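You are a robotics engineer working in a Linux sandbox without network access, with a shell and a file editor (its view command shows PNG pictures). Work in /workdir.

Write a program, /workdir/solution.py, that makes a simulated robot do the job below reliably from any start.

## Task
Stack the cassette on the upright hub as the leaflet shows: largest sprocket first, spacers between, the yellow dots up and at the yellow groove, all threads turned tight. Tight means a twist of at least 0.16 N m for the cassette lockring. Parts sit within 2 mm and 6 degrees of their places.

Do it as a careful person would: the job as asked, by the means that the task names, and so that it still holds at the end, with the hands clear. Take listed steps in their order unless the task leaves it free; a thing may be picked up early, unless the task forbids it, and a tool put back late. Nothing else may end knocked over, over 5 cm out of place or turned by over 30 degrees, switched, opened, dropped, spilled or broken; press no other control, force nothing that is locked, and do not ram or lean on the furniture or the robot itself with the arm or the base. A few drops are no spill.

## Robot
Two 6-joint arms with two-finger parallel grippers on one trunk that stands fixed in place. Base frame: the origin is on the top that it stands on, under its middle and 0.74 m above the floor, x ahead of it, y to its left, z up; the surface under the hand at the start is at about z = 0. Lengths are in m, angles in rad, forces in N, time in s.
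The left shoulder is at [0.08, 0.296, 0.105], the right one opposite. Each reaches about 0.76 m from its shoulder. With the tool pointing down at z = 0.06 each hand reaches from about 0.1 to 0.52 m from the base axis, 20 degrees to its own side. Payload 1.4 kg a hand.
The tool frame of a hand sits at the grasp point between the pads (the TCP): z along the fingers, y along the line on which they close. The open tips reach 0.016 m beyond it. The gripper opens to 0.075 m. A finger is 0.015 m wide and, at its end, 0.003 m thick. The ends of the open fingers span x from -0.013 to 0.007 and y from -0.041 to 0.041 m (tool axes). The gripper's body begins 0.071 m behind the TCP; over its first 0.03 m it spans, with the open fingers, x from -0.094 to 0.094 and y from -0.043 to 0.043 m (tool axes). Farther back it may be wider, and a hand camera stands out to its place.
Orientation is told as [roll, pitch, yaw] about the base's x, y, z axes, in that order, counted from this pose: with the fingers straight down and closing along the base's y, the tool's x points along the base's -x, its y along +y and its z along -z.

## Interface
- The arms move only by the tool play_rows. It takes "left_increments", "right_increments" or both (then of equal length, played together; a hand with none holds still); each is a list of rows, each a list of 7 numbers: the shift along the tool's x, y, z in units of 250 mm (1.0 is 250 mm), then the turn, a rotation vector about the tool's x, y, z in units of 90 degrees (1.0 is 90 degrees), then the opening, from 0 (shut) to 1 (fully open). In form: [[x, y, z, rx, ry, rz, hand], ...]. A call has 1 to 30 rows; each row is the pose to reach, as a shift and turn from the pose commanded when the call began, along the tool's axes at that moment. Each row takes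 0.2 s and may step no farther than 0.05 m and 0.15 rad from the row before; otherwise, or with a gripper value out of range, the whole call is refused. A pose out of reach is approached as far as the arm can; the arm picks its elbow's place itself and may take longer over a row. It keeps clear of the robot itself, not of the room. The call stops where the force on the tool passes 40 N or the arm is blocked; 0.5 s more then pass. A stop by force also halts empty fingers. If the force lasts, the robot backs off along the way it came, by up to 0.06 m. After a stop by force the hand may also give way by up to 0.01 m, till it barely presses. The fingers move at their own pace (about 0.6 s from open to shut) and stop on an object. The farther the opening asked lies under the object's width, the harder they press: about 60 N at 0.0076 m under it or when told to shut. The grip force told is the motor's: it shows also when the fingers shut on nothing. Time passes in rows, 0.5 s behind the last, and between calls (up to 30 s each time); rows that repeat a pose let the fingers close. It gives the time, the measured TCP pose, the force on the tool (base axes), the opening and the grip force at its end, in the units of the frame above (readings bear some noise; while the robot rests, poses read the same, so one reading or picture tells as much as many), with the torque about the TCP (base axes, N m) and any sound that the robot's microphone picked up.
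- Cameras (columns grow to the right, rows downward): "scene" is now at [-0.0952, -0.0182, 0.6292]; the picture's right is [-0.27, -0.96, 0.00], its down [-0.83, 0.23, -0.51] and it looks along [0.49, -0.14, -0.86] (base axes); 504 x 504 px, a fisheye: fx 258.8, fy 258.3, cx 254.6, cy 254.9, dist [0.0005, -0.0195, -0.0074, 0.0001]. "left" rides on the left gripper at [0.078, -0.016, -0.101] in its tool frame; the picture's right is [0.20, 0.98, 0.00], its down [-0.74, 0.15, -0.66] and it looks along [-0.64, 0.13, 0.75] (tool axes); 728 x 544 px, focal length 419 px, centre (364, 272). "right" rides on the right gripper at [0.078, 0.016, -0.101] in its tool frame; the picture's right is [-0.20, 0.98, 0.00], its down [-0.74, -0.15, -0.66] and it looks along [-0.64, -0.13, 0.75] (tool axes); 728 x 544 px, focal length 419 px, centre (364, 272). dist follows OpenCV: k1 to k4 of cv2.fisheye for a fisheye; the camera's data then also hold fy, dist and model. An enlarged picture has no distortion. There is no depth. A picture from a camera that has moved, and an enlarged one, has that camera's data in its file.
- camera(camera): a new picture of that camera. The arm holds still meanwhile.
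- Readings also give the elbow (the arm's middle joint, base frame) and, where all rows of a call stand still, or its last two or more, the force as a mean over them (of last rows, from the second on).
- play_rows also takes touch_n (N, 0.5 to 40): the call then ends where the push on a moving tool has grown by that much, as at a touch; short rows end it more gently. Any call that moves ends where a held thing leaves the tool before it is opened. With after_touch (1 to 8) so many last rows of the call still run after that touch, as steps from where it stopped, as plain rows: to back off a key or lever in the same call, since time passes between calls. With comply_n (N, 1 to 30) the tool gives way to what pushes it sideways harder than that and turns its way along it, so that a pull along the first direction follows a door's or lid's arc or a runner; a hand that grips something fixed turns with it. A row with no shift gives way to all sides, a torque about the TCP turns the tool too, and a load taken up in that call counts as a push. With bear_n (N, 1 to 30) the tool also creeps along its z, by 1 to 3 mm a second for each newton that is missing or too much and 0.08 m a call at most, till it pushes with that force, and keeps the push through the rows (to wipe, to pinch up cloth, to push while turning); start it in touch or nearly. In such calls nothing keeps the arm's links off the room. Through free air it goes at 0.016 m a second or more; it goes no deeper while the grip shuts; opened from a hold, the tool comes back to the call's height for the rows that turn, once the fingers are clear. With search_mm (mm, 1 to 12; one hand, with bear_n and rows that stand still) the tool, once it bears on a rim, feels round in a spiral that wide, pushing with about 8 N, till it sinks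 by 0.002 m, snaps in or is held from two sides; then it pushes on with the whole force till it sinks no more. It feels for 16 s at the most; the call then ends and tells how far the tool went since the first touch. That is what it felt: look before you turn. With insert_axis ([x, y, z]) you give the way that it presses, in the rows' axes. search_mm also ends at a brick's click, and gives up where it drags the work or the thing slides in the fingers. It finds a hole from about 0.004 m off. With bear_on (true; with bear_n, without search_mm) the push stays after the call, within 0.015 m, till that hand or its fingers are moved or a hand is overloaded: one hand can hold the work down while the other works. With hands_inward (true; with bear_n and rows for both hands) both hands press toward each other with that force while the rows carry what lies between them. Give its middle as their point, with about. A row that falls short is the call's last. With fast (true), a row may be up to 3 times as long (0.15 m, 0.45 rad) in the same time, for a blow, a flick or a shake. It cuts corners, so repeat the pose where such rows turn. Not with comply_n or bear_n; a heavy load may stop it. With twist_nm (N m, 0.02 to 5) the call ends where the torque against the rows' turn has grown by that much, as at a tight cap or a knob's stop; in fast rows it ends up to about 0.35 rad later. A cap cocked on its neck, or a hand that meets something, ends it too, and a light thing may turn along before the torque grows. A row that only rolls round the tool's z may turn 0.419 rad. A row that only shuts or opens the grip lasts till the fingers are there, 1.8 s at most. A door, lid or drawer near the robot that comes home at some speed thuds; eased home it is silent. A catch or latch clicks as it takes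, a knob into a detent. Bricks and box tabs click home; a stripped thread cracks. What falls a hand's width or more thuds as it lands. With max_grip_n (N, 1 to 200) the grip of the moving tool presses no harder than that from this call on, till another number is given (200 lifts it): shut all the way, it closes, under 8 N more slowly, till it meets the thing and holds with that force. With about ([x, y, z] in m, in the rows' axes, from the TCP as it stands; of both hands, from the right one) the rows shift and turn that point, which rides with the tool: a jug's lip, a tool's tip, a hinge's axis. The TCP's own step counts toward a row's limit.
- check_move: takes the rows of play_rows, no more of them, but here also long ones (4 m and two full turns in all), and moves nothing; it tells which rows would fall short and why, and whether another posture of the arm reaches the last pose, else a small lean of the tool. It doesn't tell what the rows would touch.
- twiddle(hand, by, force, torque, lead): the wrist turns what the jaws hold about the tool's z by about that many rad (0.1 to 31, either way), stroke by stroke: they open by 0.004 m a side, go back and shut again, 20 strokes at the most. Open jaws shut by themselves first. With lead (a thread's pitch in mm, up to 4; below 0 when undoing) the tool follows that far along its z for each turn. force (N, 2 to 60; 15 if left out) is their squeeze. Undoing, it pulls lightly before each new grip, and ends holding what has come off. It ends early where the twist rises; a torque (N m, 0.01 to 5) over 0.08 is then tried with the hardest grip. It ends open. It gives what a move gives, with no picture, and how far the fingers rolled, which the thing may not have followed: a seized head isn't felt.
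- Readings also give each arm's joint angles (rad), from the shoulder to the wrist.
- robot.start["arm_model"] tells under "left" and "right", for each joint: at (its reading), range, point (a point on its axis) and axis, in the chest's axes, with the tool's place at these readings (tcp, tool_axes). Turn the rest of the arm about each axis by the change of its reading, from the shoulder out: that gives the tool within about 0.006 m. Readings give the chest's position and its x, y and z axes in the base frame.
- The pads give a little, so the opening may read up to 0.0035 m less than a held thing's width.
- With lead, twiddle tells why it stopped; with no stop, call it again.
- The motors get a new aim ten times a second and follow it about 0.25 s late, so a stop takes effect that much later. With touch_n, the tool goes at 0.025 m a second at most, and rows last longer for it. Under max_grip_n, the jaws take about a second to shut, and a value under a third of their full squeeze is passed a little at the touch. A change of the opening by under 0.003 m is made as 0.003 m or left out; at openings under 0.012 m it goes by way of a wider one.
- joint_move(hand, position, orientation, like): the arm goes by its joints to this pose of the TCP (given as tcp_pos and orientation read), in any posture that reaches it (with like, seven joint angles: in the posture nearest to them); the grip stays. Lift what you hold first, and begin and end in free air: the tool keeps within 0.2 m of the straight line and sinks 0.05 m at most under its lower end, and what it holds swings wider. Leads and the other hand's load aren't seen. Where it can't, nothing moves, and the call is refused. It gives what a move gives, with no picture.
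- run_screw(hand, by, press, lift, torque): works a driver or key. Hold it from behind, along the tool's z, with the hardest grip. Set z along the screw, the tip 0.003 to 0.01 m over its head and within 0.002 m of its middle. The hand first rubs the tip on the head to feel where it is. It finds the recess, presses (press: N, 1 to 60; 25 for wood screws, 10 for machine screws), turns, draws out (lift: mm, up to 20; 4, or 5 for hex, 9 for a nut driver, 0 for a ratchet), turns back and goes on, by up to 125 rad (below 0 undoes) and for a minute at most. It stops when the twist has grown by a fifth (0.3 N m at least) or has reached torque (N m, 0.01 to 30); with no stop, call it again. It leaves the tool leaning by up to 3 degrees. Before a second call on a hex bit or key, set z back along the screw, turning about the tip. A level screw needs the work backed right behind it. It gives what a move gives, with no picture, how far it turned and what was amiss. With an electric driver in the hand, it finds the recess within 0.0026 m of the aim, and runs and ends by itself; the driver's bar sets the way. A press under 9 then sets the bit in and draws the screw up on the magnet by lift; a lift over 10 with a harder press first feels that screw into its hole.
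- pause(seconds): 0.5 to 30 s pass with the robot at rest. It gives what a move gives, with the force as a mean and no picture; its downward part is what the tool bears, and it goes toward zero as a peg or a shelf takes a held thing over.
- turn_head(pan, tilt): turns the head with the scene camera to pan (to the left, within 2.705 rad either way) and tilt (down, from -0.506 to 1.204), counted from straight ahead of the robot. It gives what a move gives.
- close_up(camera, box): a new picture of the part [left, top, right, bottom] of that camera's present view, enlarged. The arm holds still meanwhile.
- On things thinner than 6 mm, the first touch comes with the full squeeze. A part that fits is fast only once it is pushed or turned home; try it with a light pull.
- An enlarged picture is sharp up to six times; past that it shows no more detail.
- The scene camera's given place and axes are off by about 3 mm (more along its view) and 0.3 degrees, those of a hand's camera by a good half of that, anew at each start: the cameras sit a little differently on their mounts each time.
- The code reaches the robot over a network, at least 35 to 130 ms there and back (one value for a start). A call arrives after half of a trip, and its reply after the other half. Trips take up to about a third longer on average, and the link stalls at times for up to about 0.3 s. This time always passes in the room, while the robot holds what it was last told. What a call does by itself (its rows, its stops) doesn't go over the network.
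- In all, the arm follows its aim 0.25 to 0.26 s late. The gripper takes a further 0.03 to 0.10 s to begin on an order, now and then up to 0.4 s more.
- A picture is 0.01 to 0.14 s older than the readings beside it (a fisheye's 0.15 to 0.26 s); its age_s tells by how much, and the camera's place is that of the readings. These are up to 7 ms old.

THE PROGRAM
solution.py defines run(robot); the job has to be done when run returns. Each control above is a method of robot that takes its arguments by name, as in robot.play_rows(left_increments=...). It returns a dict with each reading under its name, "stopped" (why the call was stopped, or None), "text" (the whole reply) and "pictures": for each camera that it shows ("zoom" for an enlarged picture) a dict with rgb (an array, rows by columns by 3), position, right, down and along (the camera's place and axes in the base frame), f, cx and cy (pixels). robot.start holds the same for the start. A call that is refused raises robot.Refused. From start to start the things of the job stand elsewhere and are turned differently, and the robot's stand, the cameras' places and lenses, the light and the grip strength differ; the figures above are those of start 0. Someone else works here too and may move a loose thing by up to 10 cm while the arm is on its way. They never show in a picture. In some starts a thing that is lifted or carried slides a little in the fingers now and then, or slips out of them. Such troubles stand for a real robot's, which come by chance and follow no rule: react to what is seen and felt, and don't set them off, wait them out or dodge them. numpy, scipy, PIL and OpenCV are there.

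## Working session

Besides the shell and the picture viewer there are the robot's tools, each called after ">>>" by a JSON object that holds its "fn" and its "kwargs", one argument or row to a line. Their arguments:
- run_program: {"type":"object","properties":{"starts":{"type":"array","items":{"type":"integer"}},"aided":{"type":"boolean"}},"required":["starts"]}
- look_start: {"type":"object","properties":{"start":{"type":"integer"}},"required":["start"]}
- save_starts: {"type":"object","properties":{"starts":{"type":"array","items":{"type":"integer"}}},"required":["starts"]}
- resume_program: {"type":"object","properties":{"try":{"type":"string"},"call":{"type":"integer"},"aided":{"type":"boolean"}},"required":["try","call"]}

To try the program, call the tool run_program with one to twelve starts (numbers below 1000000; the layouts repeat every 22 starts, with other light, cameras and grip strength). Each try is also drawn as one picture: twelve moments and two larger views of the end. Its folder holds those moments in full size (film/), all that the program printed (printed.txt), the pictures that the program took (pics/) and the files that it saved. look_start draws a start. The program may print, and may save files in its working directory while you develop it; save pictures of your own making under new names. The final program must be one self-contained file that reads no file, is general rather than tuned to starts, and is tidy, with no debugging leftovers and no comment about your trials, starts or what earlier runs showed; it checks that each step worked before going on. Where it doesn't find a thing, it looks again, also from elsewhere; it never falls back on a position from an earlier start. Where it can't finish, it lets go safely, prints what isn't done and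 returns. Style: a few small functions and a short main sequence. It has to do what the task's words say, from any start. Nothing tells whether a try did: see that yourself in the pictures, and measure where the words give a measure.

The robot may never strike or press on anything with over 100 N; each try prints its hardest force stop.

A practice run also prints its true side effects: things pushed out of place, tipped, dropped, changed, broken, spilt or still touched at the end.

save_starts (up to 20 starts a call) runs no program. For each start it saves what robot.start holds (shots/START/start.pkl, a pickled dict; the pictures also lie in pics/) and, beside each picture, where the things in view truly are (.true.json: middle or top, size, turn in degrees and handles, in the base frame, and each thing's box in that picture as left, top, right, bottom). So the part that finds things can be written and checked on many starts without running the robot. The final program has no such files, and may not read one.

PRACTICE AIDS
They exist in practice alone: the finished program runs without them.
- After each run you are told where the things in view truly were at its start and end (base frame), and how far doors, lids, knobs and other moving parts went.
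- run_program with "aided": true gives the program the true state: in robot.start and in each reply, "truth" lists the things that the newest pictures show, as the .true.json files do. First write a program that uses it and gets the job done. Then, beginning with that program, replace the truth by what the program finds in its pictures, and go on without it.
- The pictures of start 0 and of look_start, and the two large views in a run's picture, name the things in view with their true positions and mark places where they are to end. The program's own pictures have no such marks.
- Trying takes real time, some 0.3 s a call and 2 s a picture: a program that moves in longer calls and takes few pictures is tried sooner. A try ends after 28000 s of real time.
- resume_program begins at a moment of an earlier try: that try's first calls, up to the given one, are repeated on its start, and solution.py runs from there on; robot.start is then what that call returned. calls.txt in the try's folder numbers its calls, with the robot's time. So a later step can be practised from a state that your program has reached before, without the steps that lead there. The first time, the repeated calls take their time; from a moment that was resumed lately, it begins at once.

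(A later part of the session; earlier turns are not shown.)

```bash
cd /workdir && cat src/a_geo.py src/b_arm.py
```

```text
"""Stacks the ten-speed cassette on its hub and turns the lockring tight."""
import contextlib
import itertools

import cv2
import numpy as np
from numpy.linalg import inv, norm
from scipy import ndimage, optimize, signal
from scipy.spatial.transform import Rotation

X, Y, Z = np.eye(3)
RANDOM = np.random.default_rng(0)


class Trouble(Exception):
    """A step did not work."""


class Dropped(Exception):
    """A part has left the hand."""


def retry(times, step, recover):
    """Gives what the step gives; after a trouble it recovers and tries again."""
    for _ in range(times - 1):
        try:
            return step()
        except Trouble:
            recover()
    return step()


# ---------------------------------------------------------------- poses (4 x 4, also in batches)

def pose(place=(0, 0, 0), axes=np.eye(3)):
    place, axes = np.asarray(place, float), np.asarray(axes)
    T = np.zeros(np.broadcast_shapes(place.shape[:-1], axes.shape[:-2]) + (4, 4))
    T[..., :3, :3], T[..., :3, 3], T[..., 3, 3] = axes, place, 1
    return T


def turn(axis, angle):
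    K = np.cross(np.eye(3), axis)
    angle = np.asarray(angle, float)[..., None, None]
    return pose(axes=np.eye(3) + np.sin(angle) * K + (1 - np.cos(angle)) * K @ K)


def twist(v):
    return pose(v[..., :3], Rotation.from_rotvec(v[..., 3:]).as_matrix())


def untwist(T):
    return np.concatenate([T[..., :3, 3], Rotation.from_matrix(T[..., :3, :3]).as_rotvec()], -1)


def moved(T, by):
    return pose(by) @ T


def lifted(T, height):
    return moved(T, np.multiply.outer(height, Z))


def apply(T, points):
    return points @ np.swapaxes(T[..., :3, :3], -1, -2) + T[..., None, :3, 3]


def unit(v):
    return v / (norm(v, axis=-1, keepdims=True) + 1e-12)


def heading(T):
    return np.arctan2(T[1, 0], T[0, 0])


def level(T):
    return pose(T[:3, 3]) @ turn(Z, heading(T)) @ turn(X, np.pi * (T[2, 2] < 0))


def wrap(angle):
    return (angle + np.pi) % (2 * np.pi) - np.pi


def grid(*values):
    return [v.ravel() for v in np.meshgrid(*values, indexing="ij")]


def line(start, end, step=0.02, angle=0.1):
    """The poses of a straight move, without its start."""
    v = untwist(inv(start) @ end)
    n = int(max(norm(v[:3]) / step, norm(v[3:]) / angle)) + 1
    return start @ twist(np.outer(np.arange(1, n + 1) / n, v))


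# ---------------------------------------------------------------- kinematics of an arm

DOWN = pose(axes=np.diag([-1.0, 1, -1]))
FLANGE = pose([0.1663, 0, -0.044]) @ turn(Y, np.pi / 2)
UPPER_ARM, FOREARM, BEND = 0.264, np.hypot(0.245, 0.06), np.arctan2(0.06, 0.245)
LOW = np.array([-2.58, -1.536, 0.35, -1.536, -1.536, -2.059])
HIGH = np.array([2.58, 2.059, 3.054, 1.536, 1.536, 2.059])


def links(base, q):
    """The poses of upper arm, forearm, wrist and tool."""
    upper = pose(base) @ turn(Z, q[..., 0]) @ pose([0.02, 0, 0]) @ turn(Y, q[..., 1])
    fore = upper @ pose([0, 0, UPPER_ARM]) @ turn(Y, q[..., 2] - np.pi / 2)
    wrist = fore @ pose([0.245, 0, 0.06]) @ turn(Y, q[..., 3])
    return upper, fore, wrist, wrist @ pose([0.074, 0, 0]) @ turn(Z, q[..., 4]) @ turn(X, q[..., 5]) @ FLANGE


def joints(base, T):
    """The joint angles for a tool pose; out of reach they lie beyond the elbow's range."""
    W = T @ inv(FLANGE)
    x, y, z = np.moveaxis(W[..., :3, 3] - base, -1, 0)
    swing = np.arctan2(y, x)
    M = turn(Z, -swing) @ W
    pitch = np.arctan2(-M[..., 2, 0], M[..., 0, 0])
    out, up = np.hypot(x, y) - 0.02 - 0.074 * np.cos(pitch), z + 0.074 * np.sin(pitch)
    elbow = np.arccos(np.clip((out**2 + up**2 - UPPER_ARM**2 - FOREARM**2) / (2 * UPPER_ARM * FOREARM), -1, 1))
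    shoulder = np.arctan2(out, up) - np.arctan2(FOREARM * np.sin(elbow), UPPER_ARM + FOREARM * np.cos(elbow))
    return np.stack([swing, shoulder, elbow + BEND, pitch - shoulder - elbow - BEND + np.pi / 2,
                     np.arcsin(np.clip(M[..., 1, 0], -1, 1)), np.arctan2(-M[..., 1, 2], M[..., 1, 1])], -1)


class Solid:
    """An obstacle: a box with the given half sizes, rounded about its z by radius."""

    def __init__(self, place, half, radius=0.0):
        self.inverse, self.half, self.radius = inv(place), np.array(half), radius

    def gap(self, balls):
        d = abs(apply(self.inverse, balls[..., :3])) - self.half
        side = np.hypot(np.maximum(d[..., 0], 0), np.maximum(d[..., 1], 0)) - self.radius
        return (np.hypot(np.maximum(side, 0), np.maximum(d[..., 2], 0)) - balls[..., 3]).min(-1)


def post(place, radius, bottom, top):
    return Solid(pose([place[0], place[1], (bottom + top) / 2]), [0, 0, (top - bottom) / 2], radius)


def carried(T, balls):
    centres = apply(T, balls[:, :3])
    return np.concatenate([centres, np.broadcast_to(balls[:, 3:], centres.shape[:-1] + (1,))], -1)


def gap_between(a, b):
    gaps = [(norm(a[..., :3] - ball[..., None, :3], axis=-1) - a[..., 3] - ball[..., 3:]).min(-1)
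            for ball in np.moveaxis(b, -2, 0)]
    return np.min(gaps, 0)


# Balls (x, y, z, radius) that cover the links.
UPPER_BALLS = np.array([(0, 0, z, r) for z, r in ((0, 0.036), (0.041, 0.036), (0.1, 0.028), (0.15, 0.03), (0.21, 0.032), (0.264, 0.042))])
FORE_BALLS = np.array([(x, 0, 0.06, 0.038) for x in (0.03, 0.085, 0.14, 0.19, 0.245)])
WRIST_BALLS = np.array([(0.04, 0, 0.02, 0.042), (0.074, 0, 0.065, 0.042)])
HAND_BALLS = np.array([(-0.044, 0, z, 0.032) for z in (-0.125, -0.165)]
                      + [(x, y, -0.083, 0.026) for x in (-0.075, -0.043, -0.011) for y in (-0.026, 0.026)])


def camera_balls(side):
    return np.array([(0.085, -0.016 * side, -0.112, 0.026), (0.035, -0.008 * side, -0.113, 0.016)])


def finger_balls(width):
    """From the roots to the two tips."""
    plate = ((-0.081, -0.063, 0.016), (-0.042, -0.055, 0.015), (-0.005, -0.055, 0.0185), (-0.028, -0.027, 0.009),
             (-0.004, -0.024, 0.009), (-0.008, -0.005, 0.007), (0.001, 0.009, 0.005))
    return np.array([(x, s * (width / 2 + r - 0.003), z, r) for x, z, r in plate for s in (1, -1)])


# ---------------------------------------------------------------- an arm

FULL_OPENING = 0.075
ROW_UNITS = np.repeat([0.25, np.pi / 2], 3)
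ERROR_SPREAD = np.r_[np.radians([1, 0.4, 0.4, 1, 1, 5]), 0.01, 0.01, 0.01]
PARKED = {"left": (1.8, -0.3, 1.5, 0.5, 0, 0), "right": (-2.0, 0.2, 1.1, 0.6, 0, 0)}
WRIST_SLACK = np.array([0, 0, 0, 0.06, 0, 0])
TRUNK = Solid(pose(0.035 * X) @ turn(Y, -0.37), [0, 0, 0.7], 0.034)
OUT_OF_SIGHT = (-2.45, 1.0, 0.6, -1.0, 0, 0)
SHOULDER_BALLS, FINGER_BALLS = 2, len(finger_balls(0))


class Arm:
    """Takes and gives true poses: the readings are corrected by joint offsets and a shift of the base."""

    def __init__(self, robot, hand, obstacles):
        self.robot, self.hand, self.obstacles = robot, hand, obstacles
        self.side = 1 if hand == "left" else -1
        self.base = np.array([0.06, 0.3 * self.side, 0.105])
        self.error = np.zeros(9)
        self.reply = robot.start
        self.told = self.reading
        self.opening = min(self.width, FULL_OPENING)
        self.part, self.hold, self.span, self.way_back = None, np.eye(4), 0.0, None
        self.other, self.barred = None, []
        self.picture = robot.camera(camera=hand)["pictures"][hand]
        view, model = View(self.picture), finger_model(self.width)
        fingers = view.fit(model, view.slide(model, self.reading, 0.005), [0.002, 0.002, 0.002, 0.0001, 0.0001, 0.003])
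        off = (inv(self.reading) @ fingers.place)[:3, 3] if fingers.share > 0.5 else np.zeros(3)
        self.mount = pose(-off) @ inv(self.reading) @ camera_pose(self.picture)

    @property
    def reading(self):
        axes = Rotation.from_euler("xyz", self.reply[self.hand + "_orientation"]).as_matrix()
        return pose(self.reply[self.hand + "_tcp_pos"], axes) @ DOWN

    @property
    def width(self):
        return self.reply[self.hand + "_gripper_width"]

    @property
    def tool(self):
        return self.corrected(self.reading)

    @property
    def aim(self):
        return self.corrected(self.told)

    @property
    def held(self):
        """The pose of the part in the hand; hold is the tool's pose in that part's frame."""
        return self.tool @ inv(self.hold)

    @property
    def lag(self):
        return self.aim @ inv(self.tool)

    def forward(self, q):
        return links(self.base + self.error[6:], q + self.error[:6])[-1]

    def inverse(self, T):
        return joints(self.base + self.error[6:], T) - self.error[:6]

    def corrected(self, reading):
        return self.forward(joints(self.base, reading))

    def balls(self, q, width, error):
        """The balls round upper arm, forearm with wrist, camera, and hand with fingers."""
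        upper, fore, wrist, tool = links(self.base + error[6:], q + error[:6])
        return (carried(upper, UPPER_BALLS), np.concatenate([carried(fore, FORE_BALLS), carried(wrist, WRIST_BALLS)], -2),
                carried(tool, camera_balls(self.side)), carried(tool, np.r_[HAND_BALLS, finger_balls(width)]))

    def body(self):
        return np.concatenate(self.balls(self.inverse(self.tool), max(self.width, self.opening), self.error))

    def load(self, q):
        """The balls round the held part, if there is one."""
        return [carried(self.forward(q) @ inv(self.hold), self.part.balls())] if self.part else []

    def room_to_robot(self, q, width, load):
        """The robot keeps clear of itself by its readings, so the arm's errors don't count here."""
        upper, fore, camera, grip = self.balls(q, width, 0 * self.error)
        grip = np.concatenate([grip, *load], -2)
        plate, whole = Solid(pose(self.base * (1, 1, 0)), [0.034, 0.093, 0.049]), np.concatenate([upper, fore, camera, grip], -2)
        gaps = [TRUNK.gap(whole), post(self.other.base, 0.06, 0, 0.14).gap(whole), norm(fore[:, -1, :2] - self.base[:2], axis=-1) - 0.08]
        for balls, margin in ((camera, 0.002), (grip, 0.011)):
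            gaps += [plate.gap(balls) - margin, gap_between(balls, upper) - margin]
        return np.min(gaps, 0)

    def room(self, q, width=None, near=()):
        """The least distance to anything, with 0.1 rad to a joint's end counting as 0.02 m.

        The fingers may touch the obstacles that are named in near."""
        q, width = np.asarray(q), width or max(self.width, self.opening)
        play = np.minimum(q - LOW, HIGH - q).min(-1)
        inside = np.minimum(q - LOW, HIGH + WRIST_SLACK - q).min(-1) > 0
        room = np.where(inside, 0.005 + np.maximum(0.15 * play, 0.05 * play), -0.01)
        if not inside.any():
            return room
        q = q[inside]
        load = [] if near else self.load(q)
        whole = np.concatenate([*self.balls(q, width, self.error), *load], -2)[:, SHOULDER_BALLS:]
        spare_reach = (UPPER_ARM + FOREARM) / 8 * (q[:, 2] - BEND) ** 2
        gaps = [room[inside], spare_reach, self.room_to_robot(q, width, load)]
        gaps += [0.06 * norm(q - barred, axis=-1) for barred in self.barred]
        gaps += [solid.gap(whole[:, :-FINGER_BALLS] if name in near else whole) for name, solid in self.obstacles()]
        if not near:
            other = np.concatenate([self.other.body(), *self.other.load(self.other.inverse(self.other.tool))])
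            gaps.append(gap_between(whole, other) - 0.015)
        room[inside] = np.min(gaps, 0)
        return room

    def reachable(self, poses):
        """The joint angles for the poses; where the wrist can't bend that far, the tool leans outward."""
        for _ in range(6):
            q = self.inverse(poses)
            excess = np.maximum(q[:, 3] - HIGH[3] + 0.004, 0)
            poses = pose(poses[:, :3, 3]) @ twist(np.c_[0 * q[:, :3], polar(excess / 2, q[:, 0] - np.pi / 2)]) @ pose(axes=poses[:, :3, :3])
        return q

    def rows(self, poses, opening):
        steps = untwist(inv(self.told) @ poses) / ROW_UNITS
        return {self.hand + "_increments": [[*map(float, step), float(opening / FULL_OPENING)] for step in steps]}

    def play(self, poses, opening=None, **options):
        """Moves through the poses; gives the reason if it ended early."""
        self.opening = self.opening if opening is None else opening
        poses = links(self.base, self.reachable(np.array([*line(self.aim, poses[0], 0.048, 0.145)[:-1], *poses])))[-1]
        for i in range(0, len(poses), 30):
            try:
                self.reply = self.robot.play_rows(**self.rows(poses[i:i + 30], self.opening), **options)
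            except self.robot.Refused:
                return "refused"
            self.told = poses[i:i + 30][-1]
            reason = self.reply["stopped"] or "out of reach" * ("out of reach" in self.reply["text"])
            if reason:
                self.aim_anew()
                return reason
        return ""

    def aim_anew(self):
        """After a call that ended early, the commanded pose is set to the measured one."""
        self.told = self.reading
        if "now the measured" not in self.reply["text"]:
            with contextlib.suppress(self.robot.Refused):
                self.reply = self.robot.joint_move(hand=self.hand, position=self.reply[self.hand + "_tcp_pos"],
                                                   orientation=self.reply[self.hand + "_orientation"])

    def follow(self, poses, opening=None, **options):
        reason = self.play(poses, opening, **options)
        if self.part and self.width < max(self.span - 0.005, 0.0003):
            self.part = None
            raise Dropped
        if reason:
            self.barred.append(self.inverse(self.tool))
            raise Trouble(f"the {self.hand} arm was held up")

    def move(self, T, step=0.02, opening=None, rest=0):
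        self.follow([*line(self.aim, T, step)] + [T] * rest, opening)

    def grip(self, opening, **options):
        self.follow([self.aim] * 2, opening, **options)

    def take(self, part, hold, way):
        """Notes the part that the tool has taken out by that way."""
        self.part, self.hold, self.span, self.way_back = part, hold, self.width, way[::-1] @ inv(hold)

    def relax(self):
        """Aims at where the tool is, so that it stops pushing."""
        self.move(self.tool)

    def settle(self, T, across=0.001, height=0.0006):
        """Aims beyond T by what the soft joints fall short of it; since they stick and slip, that may take some tries."""
        for _ in range(8):
            miss = untwist(inv(self.tool) @ T)
            if (abs(T - self.tool)[:3, 3] < (across, across, height)).all() and norm(miss[3:]) < 0.015:
                return
            if norm((self.tool - self.aim)[:3, 3] / (0.013, 0.013, 0.022)) > 1:
                raise Trouble(f"the {self.hand} hand touches something")
            self.move(self.aim @ twist(0.8 * miss), 0.01)

    def clear_ways(self, starts, ends, tight):
        """Which straight ways in joint space keep their distance; near the tight places less of it will do."""
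        clear = np.ones(len(starts), bool)
        for parts in ((0.25, 0.5, 0.75, 1), np.arange(1, 32, 2) / 32, np.arange(1, 64, 2) / 64):
            q = starts[clear, None] + (ends - starts)[clear, None] * np.array(parts)[:, None]
            need = np.min([room - 0.003 + 0.04 * norm(q - place, axis=-1) for place, room in tight], 0)
            clear[clear] = (self.room(q) > np.minimum(0.018, need)).all(-1)
            if not clear.any():
                break
        return clear

    def route(self, start, goal):
        """Grows ways from both ends till two of them can be joined."""
        tight, trees = [(end, self.room(end)) for end in (start, goal)], ([[start]], [[goal]])
        tried = np.zeros((0, 0), bool)
        for _ in range(40):
            tips = [np.array([way[-1] for way in tree]) for tree in trees]
            lengths = [np.array([norm(np.diff(way, axis=0), axis=1).sum() for way in tree]) for tree in trees]
            cost = np.add.outer(*lengths) + norm(tips[0][:, None] - tips[1], axis=-1)
            tried = np.pad(tried, [(0, now - before) for now, before in zip(cost.shape, tried.shape)])
            cost = np.where(tried, np.inf, cost * RANDOM.uniform(1, 1.3, cost.shape))
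            i, j = np.unravel_index(np.argsort(cost, None)[:80], cost.shape)
            tried[i, j] = True
            for k in np.flatnonzero(self.clear_ways(tips[0][i], tips[1][j], tight)):
                return trees[0][i[k]] + trees[1][j[k]][::-1]
            for tree, own, far in zip(trees, tips, (goal, start)):
                parents, spread = RANDOM.integers(len(tree), size=60), RANDOM.uniform(0.1, 0.7, (60, 1))
                vias = own[parents] + RANDOM.uniform(0, 0.4, (60, 1)) * (far - own[parents])
                vias += spread * (RANDOM.normal(size=(60, 6)) - [0, 0.7, 0, 0, 0, 0])
                tree += [tree[parents[k]] + [vias[k]] for k in np.flatnonzero(self.clear_ways(own[parents], vias, tight))]
        raise Trouble(f"the {self.hand} arm finds no free way")

    def travel(self, T, opening=None):
        """Goes to T round the obstacles."""
        self.opening = self.opening if opening is None else opening
        way = self.route(self.inverse(self.aim), self.inverse(T))
        poses = []
        for a, b in zip(way, way[1:]):
            if norm(b - a) > 1e-6:
                fine = self.forward(np.linspace(a, b, 101))
                steps = untwist(inv(fine[:-1]) @ fine[1:])
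                rows = np.maximum(norm(steps[:, :3], axis=1) / 0.046, norm(steps[:, 3:], axis=1) / 0.14).max() * 100
                poses += [*self.forward(np.linspace(a, b, int(rows) + 2)[1:]), self.forward(b)]
        self.follow(poses or [T])

    def rise(self):
        """Takes the fingers straight up, leaning the hand outward so that the wrist can follow."""
        T, parts = self.aim, np.arange(1, 9) / 8
        across = turn(Z, self.inverse(T)[0])[:3, 1]
        self.follow(pose(T[:3, 3] + np.outer(parts, 0.16 * Z)) @ turn(across, -0.8 * parts) @ pose(axes=T[:3, :3]))

    def park(self, posture=None):
        parked = np.array(posture or PARKED[self.hand])
        if self.inverse(self.aim)[0] * self.side < abs(parked[0]) - 0.2:
            self.travel(self.forward(parked))

    def look(self, point=None, size=None):
        """A picture from the hand's camera, enlarged to a square of that size round the point."""
        if point is None:
            picture = self.robot.camera(camera=self.hand)["pictures"][self.hand]
        else:
            picture = enlarge(self.robot, self.hand, self.picture, self.tool @ self.mount, point, size)
        axes = self.reading[:3, :3].T @ camera_pose(picture)[:3, :3]
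        return View(picture, self.tool @ pose(self.mount[:3, 3], axes))

    def vantage(self, point, toward, distance, spread=0.2, near=None):
        """A free tool pose from which the camera sees the point between the fingers, from about the direction toward."""
        n = 6000
        away = unit(unit(toward) + RANDOM.normal(0, spread, (n, 3)))
        far = distance * RANDOM.uniform(0.85, 1.5, n)
        aside = turn(Y, RANDOM.uniform(-0.08, 0.08, n)) @ turn(X, RANDOM.uniform(-0.32, -0.18, n))
        across = unit(np.cross(away, RANDOM.normal(size=(n, 3))))
        cameras = pose(point + away * far[:, None], np.stack([across, np.cross(across, away), -away], -1)) @ aside
        tools = cameras @ inv(self.mount)
        q = self.inverse(tools)
        room = self.room(q)
        near = self.inverse(self.aim if near is None else near)
        cost = norm(away - unit(toward), axis=1) + 0.5 * far / distance + 0.15 * norm(q - near, axis=1)
        sight = np.r_[point, 0] + np.c_[away * far[:, None], np.zeros(n)][:, None] * np.linspace(0.15, 1, 8)[:, None]
        cost += 40 * np.maximum(0.04 - room, 0) + 30 * np.maximum(0.05 - gap_between(sight, self.other.body()[:-FINGER_BALLS]), 0)
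        if room[cost.argmin()] < 0.015:
            raise Trouble(f"the {self.hand} camera can't get there")
        return tools[cost.argmin()]
```

```bash
cd /workdir && cat src/c_see.py src/d_models.py
```

```text
# ---------------------------------------------------------------- fitting edge models to pictures

TINTS = {"light": [[0.33, 0.34, 0.33]], "dark": [[-0.33, -0.34, -0.33]], "yellow": [[0.5, 0.5, -1]],
         "dot": [[0, 0.7, -0.7]], "blue": [[-1, 0, 1]], "red": [[1, -1, 0]], "any": 0.7 * np.eye(3)}


def camera_pose(picture):
    u, _, v = np.linalg.svd(np.c_[picture["right"], picture["down"], picture["along"]])
    return pose(picture["position"], u @ v)


def pixels(picture, points):
    """Where points, given in the camera's axes, show in a picture."""
    xy = points[..., :2] / np.maximum(points[..., 2:], 1e-3)
    if "dist" in picture:
        r = norm(xy, axis=-1, keepdims=True) + 1e-9
        xy = xy / r * np.arctan(r) * np.polyval([*picture["dist"][::-1], 1], np.arctan(r) ** 2)
    focal, centre = np.float32([[picture["f"], picture.get("fy", picture["f"])], [picture["cx"], picture["cy"]]])
    return xy * focal + centre - 0.5


def enlarge(robot, camera, picture, place, point, size):
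    seen = apply(inv(place), np.array([point]))[0]
    shape = np.array(picture["rgb"].shape[1::-1], float)
    half = min(picture["f"] * size / norm(seen) / shape[1], 1) * shape / 2
    middle = np.clip(pixels(picture, seen) + 0.5, half, shape - half)
    box = [float(v) for v in (*(middle - half), *(middle + half))]
    return robot.close_up(camera=camera, box=box)["pictures"]["zoom"]


def sample(image, spots):
    spots = spots.astype(np.float32)
    values = cv2.remap(image, spots[..., 0], spots[..., 1], cv2.INTER_LINEAR, borderMode=cv2.BORDER_REPLICATE)
    return values.reshape(*spots.shape[:2], -1)


class View:
    """A picture and the pose of its camera."""

    def __init__(self, picture, place=None):
        self.picture, self.place = picture, camera_pose(picture) if place is None else place
        self.smooth = cv2.GaussianBlur(picture["rgb"].astype(np.float32), (0, 0), 0.8) / 255
        self.tints = {}

    def tint(self, name):
        """The dots may lie in shadow, so their tint doesn't go by brightness."""
        if name not in self.tints:
            shades = self.smooth / (self.smooth.sum(-1, keepdims=True) + 0.1) if name == "dot" else self.smooth
            self.tints[name] = shades @ np.float32(TINTS[name]).T
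        return self.tints[name]

    def pixels(self, points):
        return pixels(self.picture, apply(inv(self.place), points))

    def shows(self, spots):
        return ((spots > 2) & (spots < np.array(self.smooth.shape[1::-1]) - 3)).all(-1)

    def scale(self, T):
        return self.picture["f"] / norm(T[:3, 3] - self.place[:3, 3])

    def at_height(self, T, height):
        """T, shifted along the line of sight to that height."""
        sight = T[:3, 3] - self.place[:3, 3]
        return moved(T, sight * (height - T[2, 3]) / sight[2])

    def outline(self, edges, T):
        """The edge points that count from here, their pixels and their outward normals in the picture."""
        points, along, out = edges((inv(T) @ self.place)[:3, 3])
        spots, ahead, outside = (self.pixels(apply(T, points + 1e-4 * step)) for step in (0, along, out))
        normals = unit(ahead - spots)[:, ::-1] * [-1, 1]
        return points, spots, normals * np.sign(((outside - spots) * normals).sum(1))[:, None]

    def contrast(self, name, spots, across):
        step = sample(self.tint(name), spots - across) - sample(self.tint(name), spots + across)
        return (norm(step, axis=-1) if name == "any" else step[..., 0]) * self.shows(spots)

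    def ranked(self, model, T, poses, blur):
        """The poses near T, in the order of how well the model's edges lie on edges in the picture."""
        score = 0
        for name, edges in model:
            points, _, normals = self.outline(edges, T)
            if len(points):
                spots = pixels(self.picture, apply(np.float32(inv(self.place) @ poses), np.float32(points)))
                score += np.clip(self.contrast(name, spots, normals * max(1.5, blur * self.scale(T))), -0.05, 0.12).sum(1)
        return poses[np.argsort(-score)]

    def slide(self, model, T, reach):
        """Shifts T across the line of sight to where the model matches best."""
        shifts = np.stack(grid(*[np.linspace(-reach, reach, 41)] * 2), -1)
        return self.ranked(model, T, moved(T, shifts[norm(shifts, axis=1) <= reach] @ self.place[:3, :2].T), reach / 20)[0]

    def search(self, mark, model, T, spread):
        """Of many poses that keep the mark where it shows at T, the one that matches best."""
        sight, starts = unit(T[:3, 3] - self.place[:3, 3]), T[None]
        for size, pinned in ((1, mark), (0.3, model)):
            pivots = pose(RANDOM.choice(self.outline(pinned[0][1], T)[0], 1500))
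            depths = size * RANDOM.normal(size=1500) / norm(sight @ T[:3, :3] / spread[:3])
            turns = twist(RANDOM.normal(size=(1500, 6)) * np.r_[0.0003, 0.0003, 0.0003, size * np.array(spread[3:])])
            tries = moved(RANDOM.choice(starts, 1500) @ pivots, np.outer(depths, sight)) @ turns @ inv(pivots)
            starts = self.ranked(model, T, tries, 0.0007)[:30]
        return starts[0]

    def find(self, mark, model, guess, reach, spread):
        """Finds a mark of the model within reach of the guess, then the pose round it that fits best."""
        T = self.slide(mark, guess, reach)
        return max((self.fit(model, self.search(mark, model, T, spread), spread, T) for _ in range(4)), key=lambda fit: fit.share)

    def probe(self, name, edges, T, reach):
        """For each edge point: how far off the picture's edge lies, how that changes with T, a weight and a tolerance."""
        points, spots, normals = self.outline(edges, T)
        if not len(points):
            return np.zeros(0), np.zeros((0, 6)), np.zeros(0), np.zeros(0)
        rates = np.stack([((self.pixels(apply(T, points + 1e-4 * e)) - spots) * normals).sum(1) for e in (X, Y, Z)], 1) * 1e4
        span = int(max(3, reach * self.scale(T)))
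        steps = np.arange(-span, span + 1)
        slope = self.contrast(name, spots[:, None] + normals[:, None] * steps[:, None], normals[:, None]) / 2
        best = np.argmax(slope * (1 - 0.5 * (steps / span) ** 2), 1)
        inner = np.clip(best, 1, 2 * span - 1)
        a, b, c = (slope[np.arange(len(best)), inner + i] for i in (-1, 0, 1))
        off = steps[inner] + np.clip((a - c) / (2 * (a - 2 * b + c) - 1e-9), -1, 1)
        weight = ((best == inner) & (b > 0.008)) * np.minimum(b / 0.03, 1)
        return off, np.c_[rates, np.cross(points, rates)], weight, np.full(len(off), max(1, span / 4))

    def fit(self, model, T, spread, guess=None):
        """The pose near T at which the model fits, within about spread (m and rad, in its own axes) of the guess."""
        guess, prior = T if guess is None else guess, np.diag(1 / np.square(spread))
        for reach in np.repeat((0.002, 0.0012, 0.0007, 0.0004), 2):
            off, rates, weight, tolerance = map(np.concatenate, zip(*[self.probe(*part, T, reach) for part in model]))
            change, pull = np.zeros(6), prior @ untwist(inv(guess) @ T)
            for _ in range(5):
                trust = weight / (1 + ((off - rates @ change) / tolerance) ** 2) ** 2 / tolerance**2
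                firmness = rates.T @ (rates * trust[:, None]) + prior
                change = np.linalg.solve(firmness, rates.T @ (trust * off) - pull)
            T = T @ twist(change)
        return Fit(T, np.mean((weight > 0) & (abs(off - rates @ change) < 1)), firmness)


class Fit:
    """A fitted pose, the share of the model's edges that lie on edges in the picture, and the pose's firmness."""

    def __init__(self, place, share, firmness):
        self.place, self.share, self.firmness = place, share, firmness


# ---------------------------------------------------------------- the things' shapes
# A model lists (tint, edges); edges(eye) gives points, directions and normals that point away from the tint.

TEETH = (36, 32, 28, 24, 21, 18, 16, 14, 12, 11)
PLATE, SPACER, COLLAR = 0.0016, 0.00235, 0.0018
SHOULDER, HUB_HEIGHT = -0.0376, 0.162
SLOT_PITCH, RACK_FLOOR = 0.0383, 0.012
RACK_HALF, BOARD_HALF = (0.13, 0.065), (0.115, 0.175)
# Places on the board, from its middle: x points from the sprockets' row to the spacers.
SPROCKET_PEGS = {14: (-0.071, 0.132, 0.025), 12: (-0.071, 0.042, 0.025), 11: (-0.071, -0.043, 0.025)}
LOCKRING_PEG = (-0.071, -0.128, 0.028)
SPACER_PEGS = [(0.011, 0.108 - 0.072 * i, 0.0272) for i in range(4)] + [(0.081, 0.144 - 0.072 * i, 0.0272) for i in range(5)]


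def tip_radius(teeth):
    return 0.00635 / np.sin(np.pi / teeth) + 0.0019


def polar(radius, angle):
    return np.stack([radius * np.cos(angle), radius * np.sin(angle), 0 * angle], -1)


def circle(radius, count, inward=False):
    out = polar(1, np.arange(count) * 2 * np.pi / count)
    return radius * out, -out if inward else out


def polygon(corners):
    points, along, _ = lines([(a, b, Z) for a, b in zip(corners, np.roll(corners, -1, 0))], 0.0015)(None)
    return points, np.cross(along, Z)


def toothed_rim(teeth):
    tip, corners = tip_radius(teeth), []
    for angle in np.pi / 2 + np.arange(teeth) * 2 * np.pi / teeth:
        corners += [*apply(turn(Z, angle), np.array([(tip, -0.00165, 0), (tip, 0.00165, 0)]))]
        gullet = (tip - 0.0019) * X + polar(0.00395, np.radians(np.linspace(242, 118, 7)))
        corners += [*apply(turn(Z, angle + np.pi / teeth), gullet)]
    return polygon(corners)


def splined_bore():
    angles = np.radians(np.add.outer(40 * np.arange(9), (-4, 4, 16, 24))).ravel()
    return polar(np.tile((0.0165, 0.0165, 0.0176, 0.0176), 9), angles), polar(-1, angles)


def lines(segments, step=0.001):
    rows = []
    for a, b, out in np.array(segments, float).reshape(-1, 3, 3):
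        count = max(1, int(norm(b - a) / step))
        rows += [(a + (b - a) * (i + 0.5) / count, unit(b - a), out) for i in range(count)]
    edges = tuple(np.array(rows).reshape(-1, 3, 3).swapaxes(0, 1))
    return lambda eye: edges


def wall(loop, top, bottom, hide=False):
    """The outline of an upright wall along a loop; with hide, only where it faces away from the eye."""
    points, out = loop

    def edges(eye):
        facing = ((eye - points) * out).sum(1) > 0
        heights = np.where(facing == (eye[2] > top), bottom, top)
        keep = ~(facing & hide)
        return (points + np.outer(heights, Z))[keep], np.cross(Z, out)[keep], out[keep]
    return edges


def plate(loop, half):
    """The edges of a plate's face, and those of its other face where they show."""
    points, out = loop

    def edges(eye):
        facing, face = ((eye - points) * out).sum(1) > 0, np.sign(eye[2]) * half * Z
        normals = np.r_[out, out[facing]]
        return np.r_[points + face, points[facing] - face], np.cross(Z, normals), normals
    return edges


def bevelled(loop, height, bevel):
    points, out = loop

    def edges(eye):
        beyond = ((eye - points) * out).sum(1) < height - eye[2]
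        return points + height * Z - bevel * np.where(beyond[:, None], out, Z), np.cross(Z, out), out
    return edges


def placed(model, T):
    def move(edges):
        def moved_edges(eye):
            points, along, out = edges(apply(inv(T), eye[None])[0])
            return apply(T, points), along @ T[:3, :3].T, out @ T[:3, :3].T
        return moved_edges
    return [(name, move(edges)) for name, edges in model]


def beside_hub(model, top):
    """Without the edges that the hub hides, which stands that far out of the part."""
    def trimmed(edges):
        def shown_edges(eye):
            points, along, out = edges(eye)
            sight = points[:, None] + (eye - points)[:, None] * np.linspace(0.2, 1, 5)[:, None] * top / eye[2]
            keep = norm(sight[..., :2], axis=-1).min(1) > 0.0178
            return points[keep], along[keep], out[keep]
        return shown_edges
    return [(name, trimmed(edges)) for name, edges in model] if top > 0.002 else model


def sprocket_model(teeth, up=np.zeros(3)):
    """x points to the yellow dot, z out of the dot's face. Standing in the rack, only the side that is up shows."""
    def shown(points, out, outside=0.0):
        keep = (points @ up > -0.01) & (norm(points, axis=1) > outside)
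        return points[keep], out[keep]

    if teeth == 11:
        edges = [plate(shown(*toothed_rim(teeth), 0.021), PLATE / 2), wall(splined_bore(), COLLAR, COLLAR),
                 wall(circle(0.0203, 50), COLLAR, COLLAR)]
    else:
        edges = [plate(shown(*loop), PLATE / 2) for loop in (toothed_rim(teeth), splined_bore())]
    return [("any", outline) for outline in edges] + dot_model(teeth)


def dot_place(teeth):
    return pose({11: (0.0187, 0, COLLAR), 12: (0.0193, 0, PLATE / 2)}.get(teeth, (0.0205, 0, PLATE / 2)))


def dot_model(teeth):
    return placed([("dot", wall(circle({11: 0.0015, 12: 0.0017}.get(teeth, 0.00225), 16), 0, 0))], dot_place(teeth))


def spacer_model():
    return [("blue", wall(circle(0.0205, 90), SPACER / 2, -SPACER / 2)),
            ("blue", wall(circle(0.0178, 70, True), SPACER / 2, -SPACER / 2, True))]


def lockring_model():
    """Its frame lies in the middle of its knurled head."""
    knurl = polygon(polar(np.tile((0.02, 0.0192), 48), np.arange(96) * np.pi / 48))
    return [("red", wall(knurl, 0.002, -0.002)), ("red", wall(circle(0.0115, 60, True), 0.0017, -0.002, True))]


def cap_model():
    """The hub's frame lies in the middle of its top, with x toward the yellow groove."""
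    return [("light", bevelled(circle(0.00955, 60), -0.001, 0.00047)),
            ("light", bevelled(circle(0.00595, 40, True), -0.001, 0.00047))]


def hub_model(bare=0.036):
    """The hub's top and that much of its splines."""
    def flanks(eye):
        out = polar(1, np.arctan2(eye[1], eye[0]) + np.arccos(0.01722 / norm(eye[:2])) * np.array([1, -1]))
        return lines([(0.01722 * u - 0.004 * Z, 0.01722 * u - min(bare, 0.02) * Z, u) for u in out])(eye)

    def rim(eye):
        points, along, out = wall(circle(0.01497, 80, True), 0, 0)(eye)
        far = ((eye - points) * out).sum(1) > 0
        return points[far], along[far], out[far]

    def groove(eye):
        sides = [s for s in (1, -1) if s * eye[1] < 0.4 * norm(eye[:2])]
        return lines([((0.01605, s * 0.00262, -0.001), (0.01605, s * 0.00262, 0.002 - bare), s * Y) for s in sides])(eye)

    return cap_model() + [("light", rim)] + [("yellow", groove), ("any", flanks)] * (bare > 0.008)


def finger_model(width):
    segments = []
    for s in (1, -1):
        y = s * width / 2
        segments += [((0.006, y + s * 0.00276, 0.013), (0.006, y + s * 0.0058, -0.004), s * Y),
                     ((-0.00537, y, 0.0149), (-0.01793, y, 0.001), Z - X), ((0.002, y, 0.01492), (-0.006, y, 0.01492), Z)]
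        segments += [((0.006, y + s * 0.0003, 0.0142), (0.006, y + s * 0.0024, 0.0142), Z)] * 3
    return [("dark", lines(segments, 0.0007))]


class Part:
    """A sprocket, a spacer or the lockring.

    seat is the height of its middle in the hub's frame once it is stacked, peg its place on the board (the large
    sprockets have none), loose its pose if it has gone astray, and span the width of a grip on its edges."""

    def __init__(self, name, model, radius, seat, teeth=0, peg=None):
        self.name, self.model, self.radius, self.seat, self.teeth = name, model, radius, seat, teeth
        self.mark, self.rim = (dot_model(teeth), model[:1]) if teeth else (model, model)
        self.peg = None if peg is None else pose(peg) @ turn(Z, np.pi * (teeth > 0))
        self.span = radius - 0.017 if peg is None else 2 * radius
        self.threaded, self.rolled, self.loose = seat > 0, 0.0, None

    def fits(self, width):
        """Whether fingers that read this width hold the part by its edges."""
        return abs(width + 0.0012 - self.span) < 0.003

    def disc(self, T):
        return Solid(T, [0, 0, PLATE / 2], self.radius)

    def balls(self):
        rings = np.arange(self.radius - 0.007, 0.01, -0.022)
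        return np.array([(*point, 0.01) for r in rings for point in circle(r, int(r / 0.0035) + 2)[0]])


def cassette():
    """The parts in the order in which they go on the hub."""
    parts = []
    for i, teeth in enumerate(TEETH):
        bottom = SHOULDER + i * (PLATE + SPACER)
        if i:
            parts.append(Part(f"spacer {i}", spacer_model(), 0.0205, bottom - SPACER / 2, peg=SPACER_PEGS[i - 1]))
        parts.append(Part(f"the {teeth} tooth sprocket", sprocket_model(teeth), tip_radius(teeth), bottom + PLATE / 2,
                          teeth, SPROCKET_PEGS.get(teeth)))
    return parts + [Part("the lockring", lockring_model(), 0.02, 0.004, peg=LOCKRING_PEG)]
```

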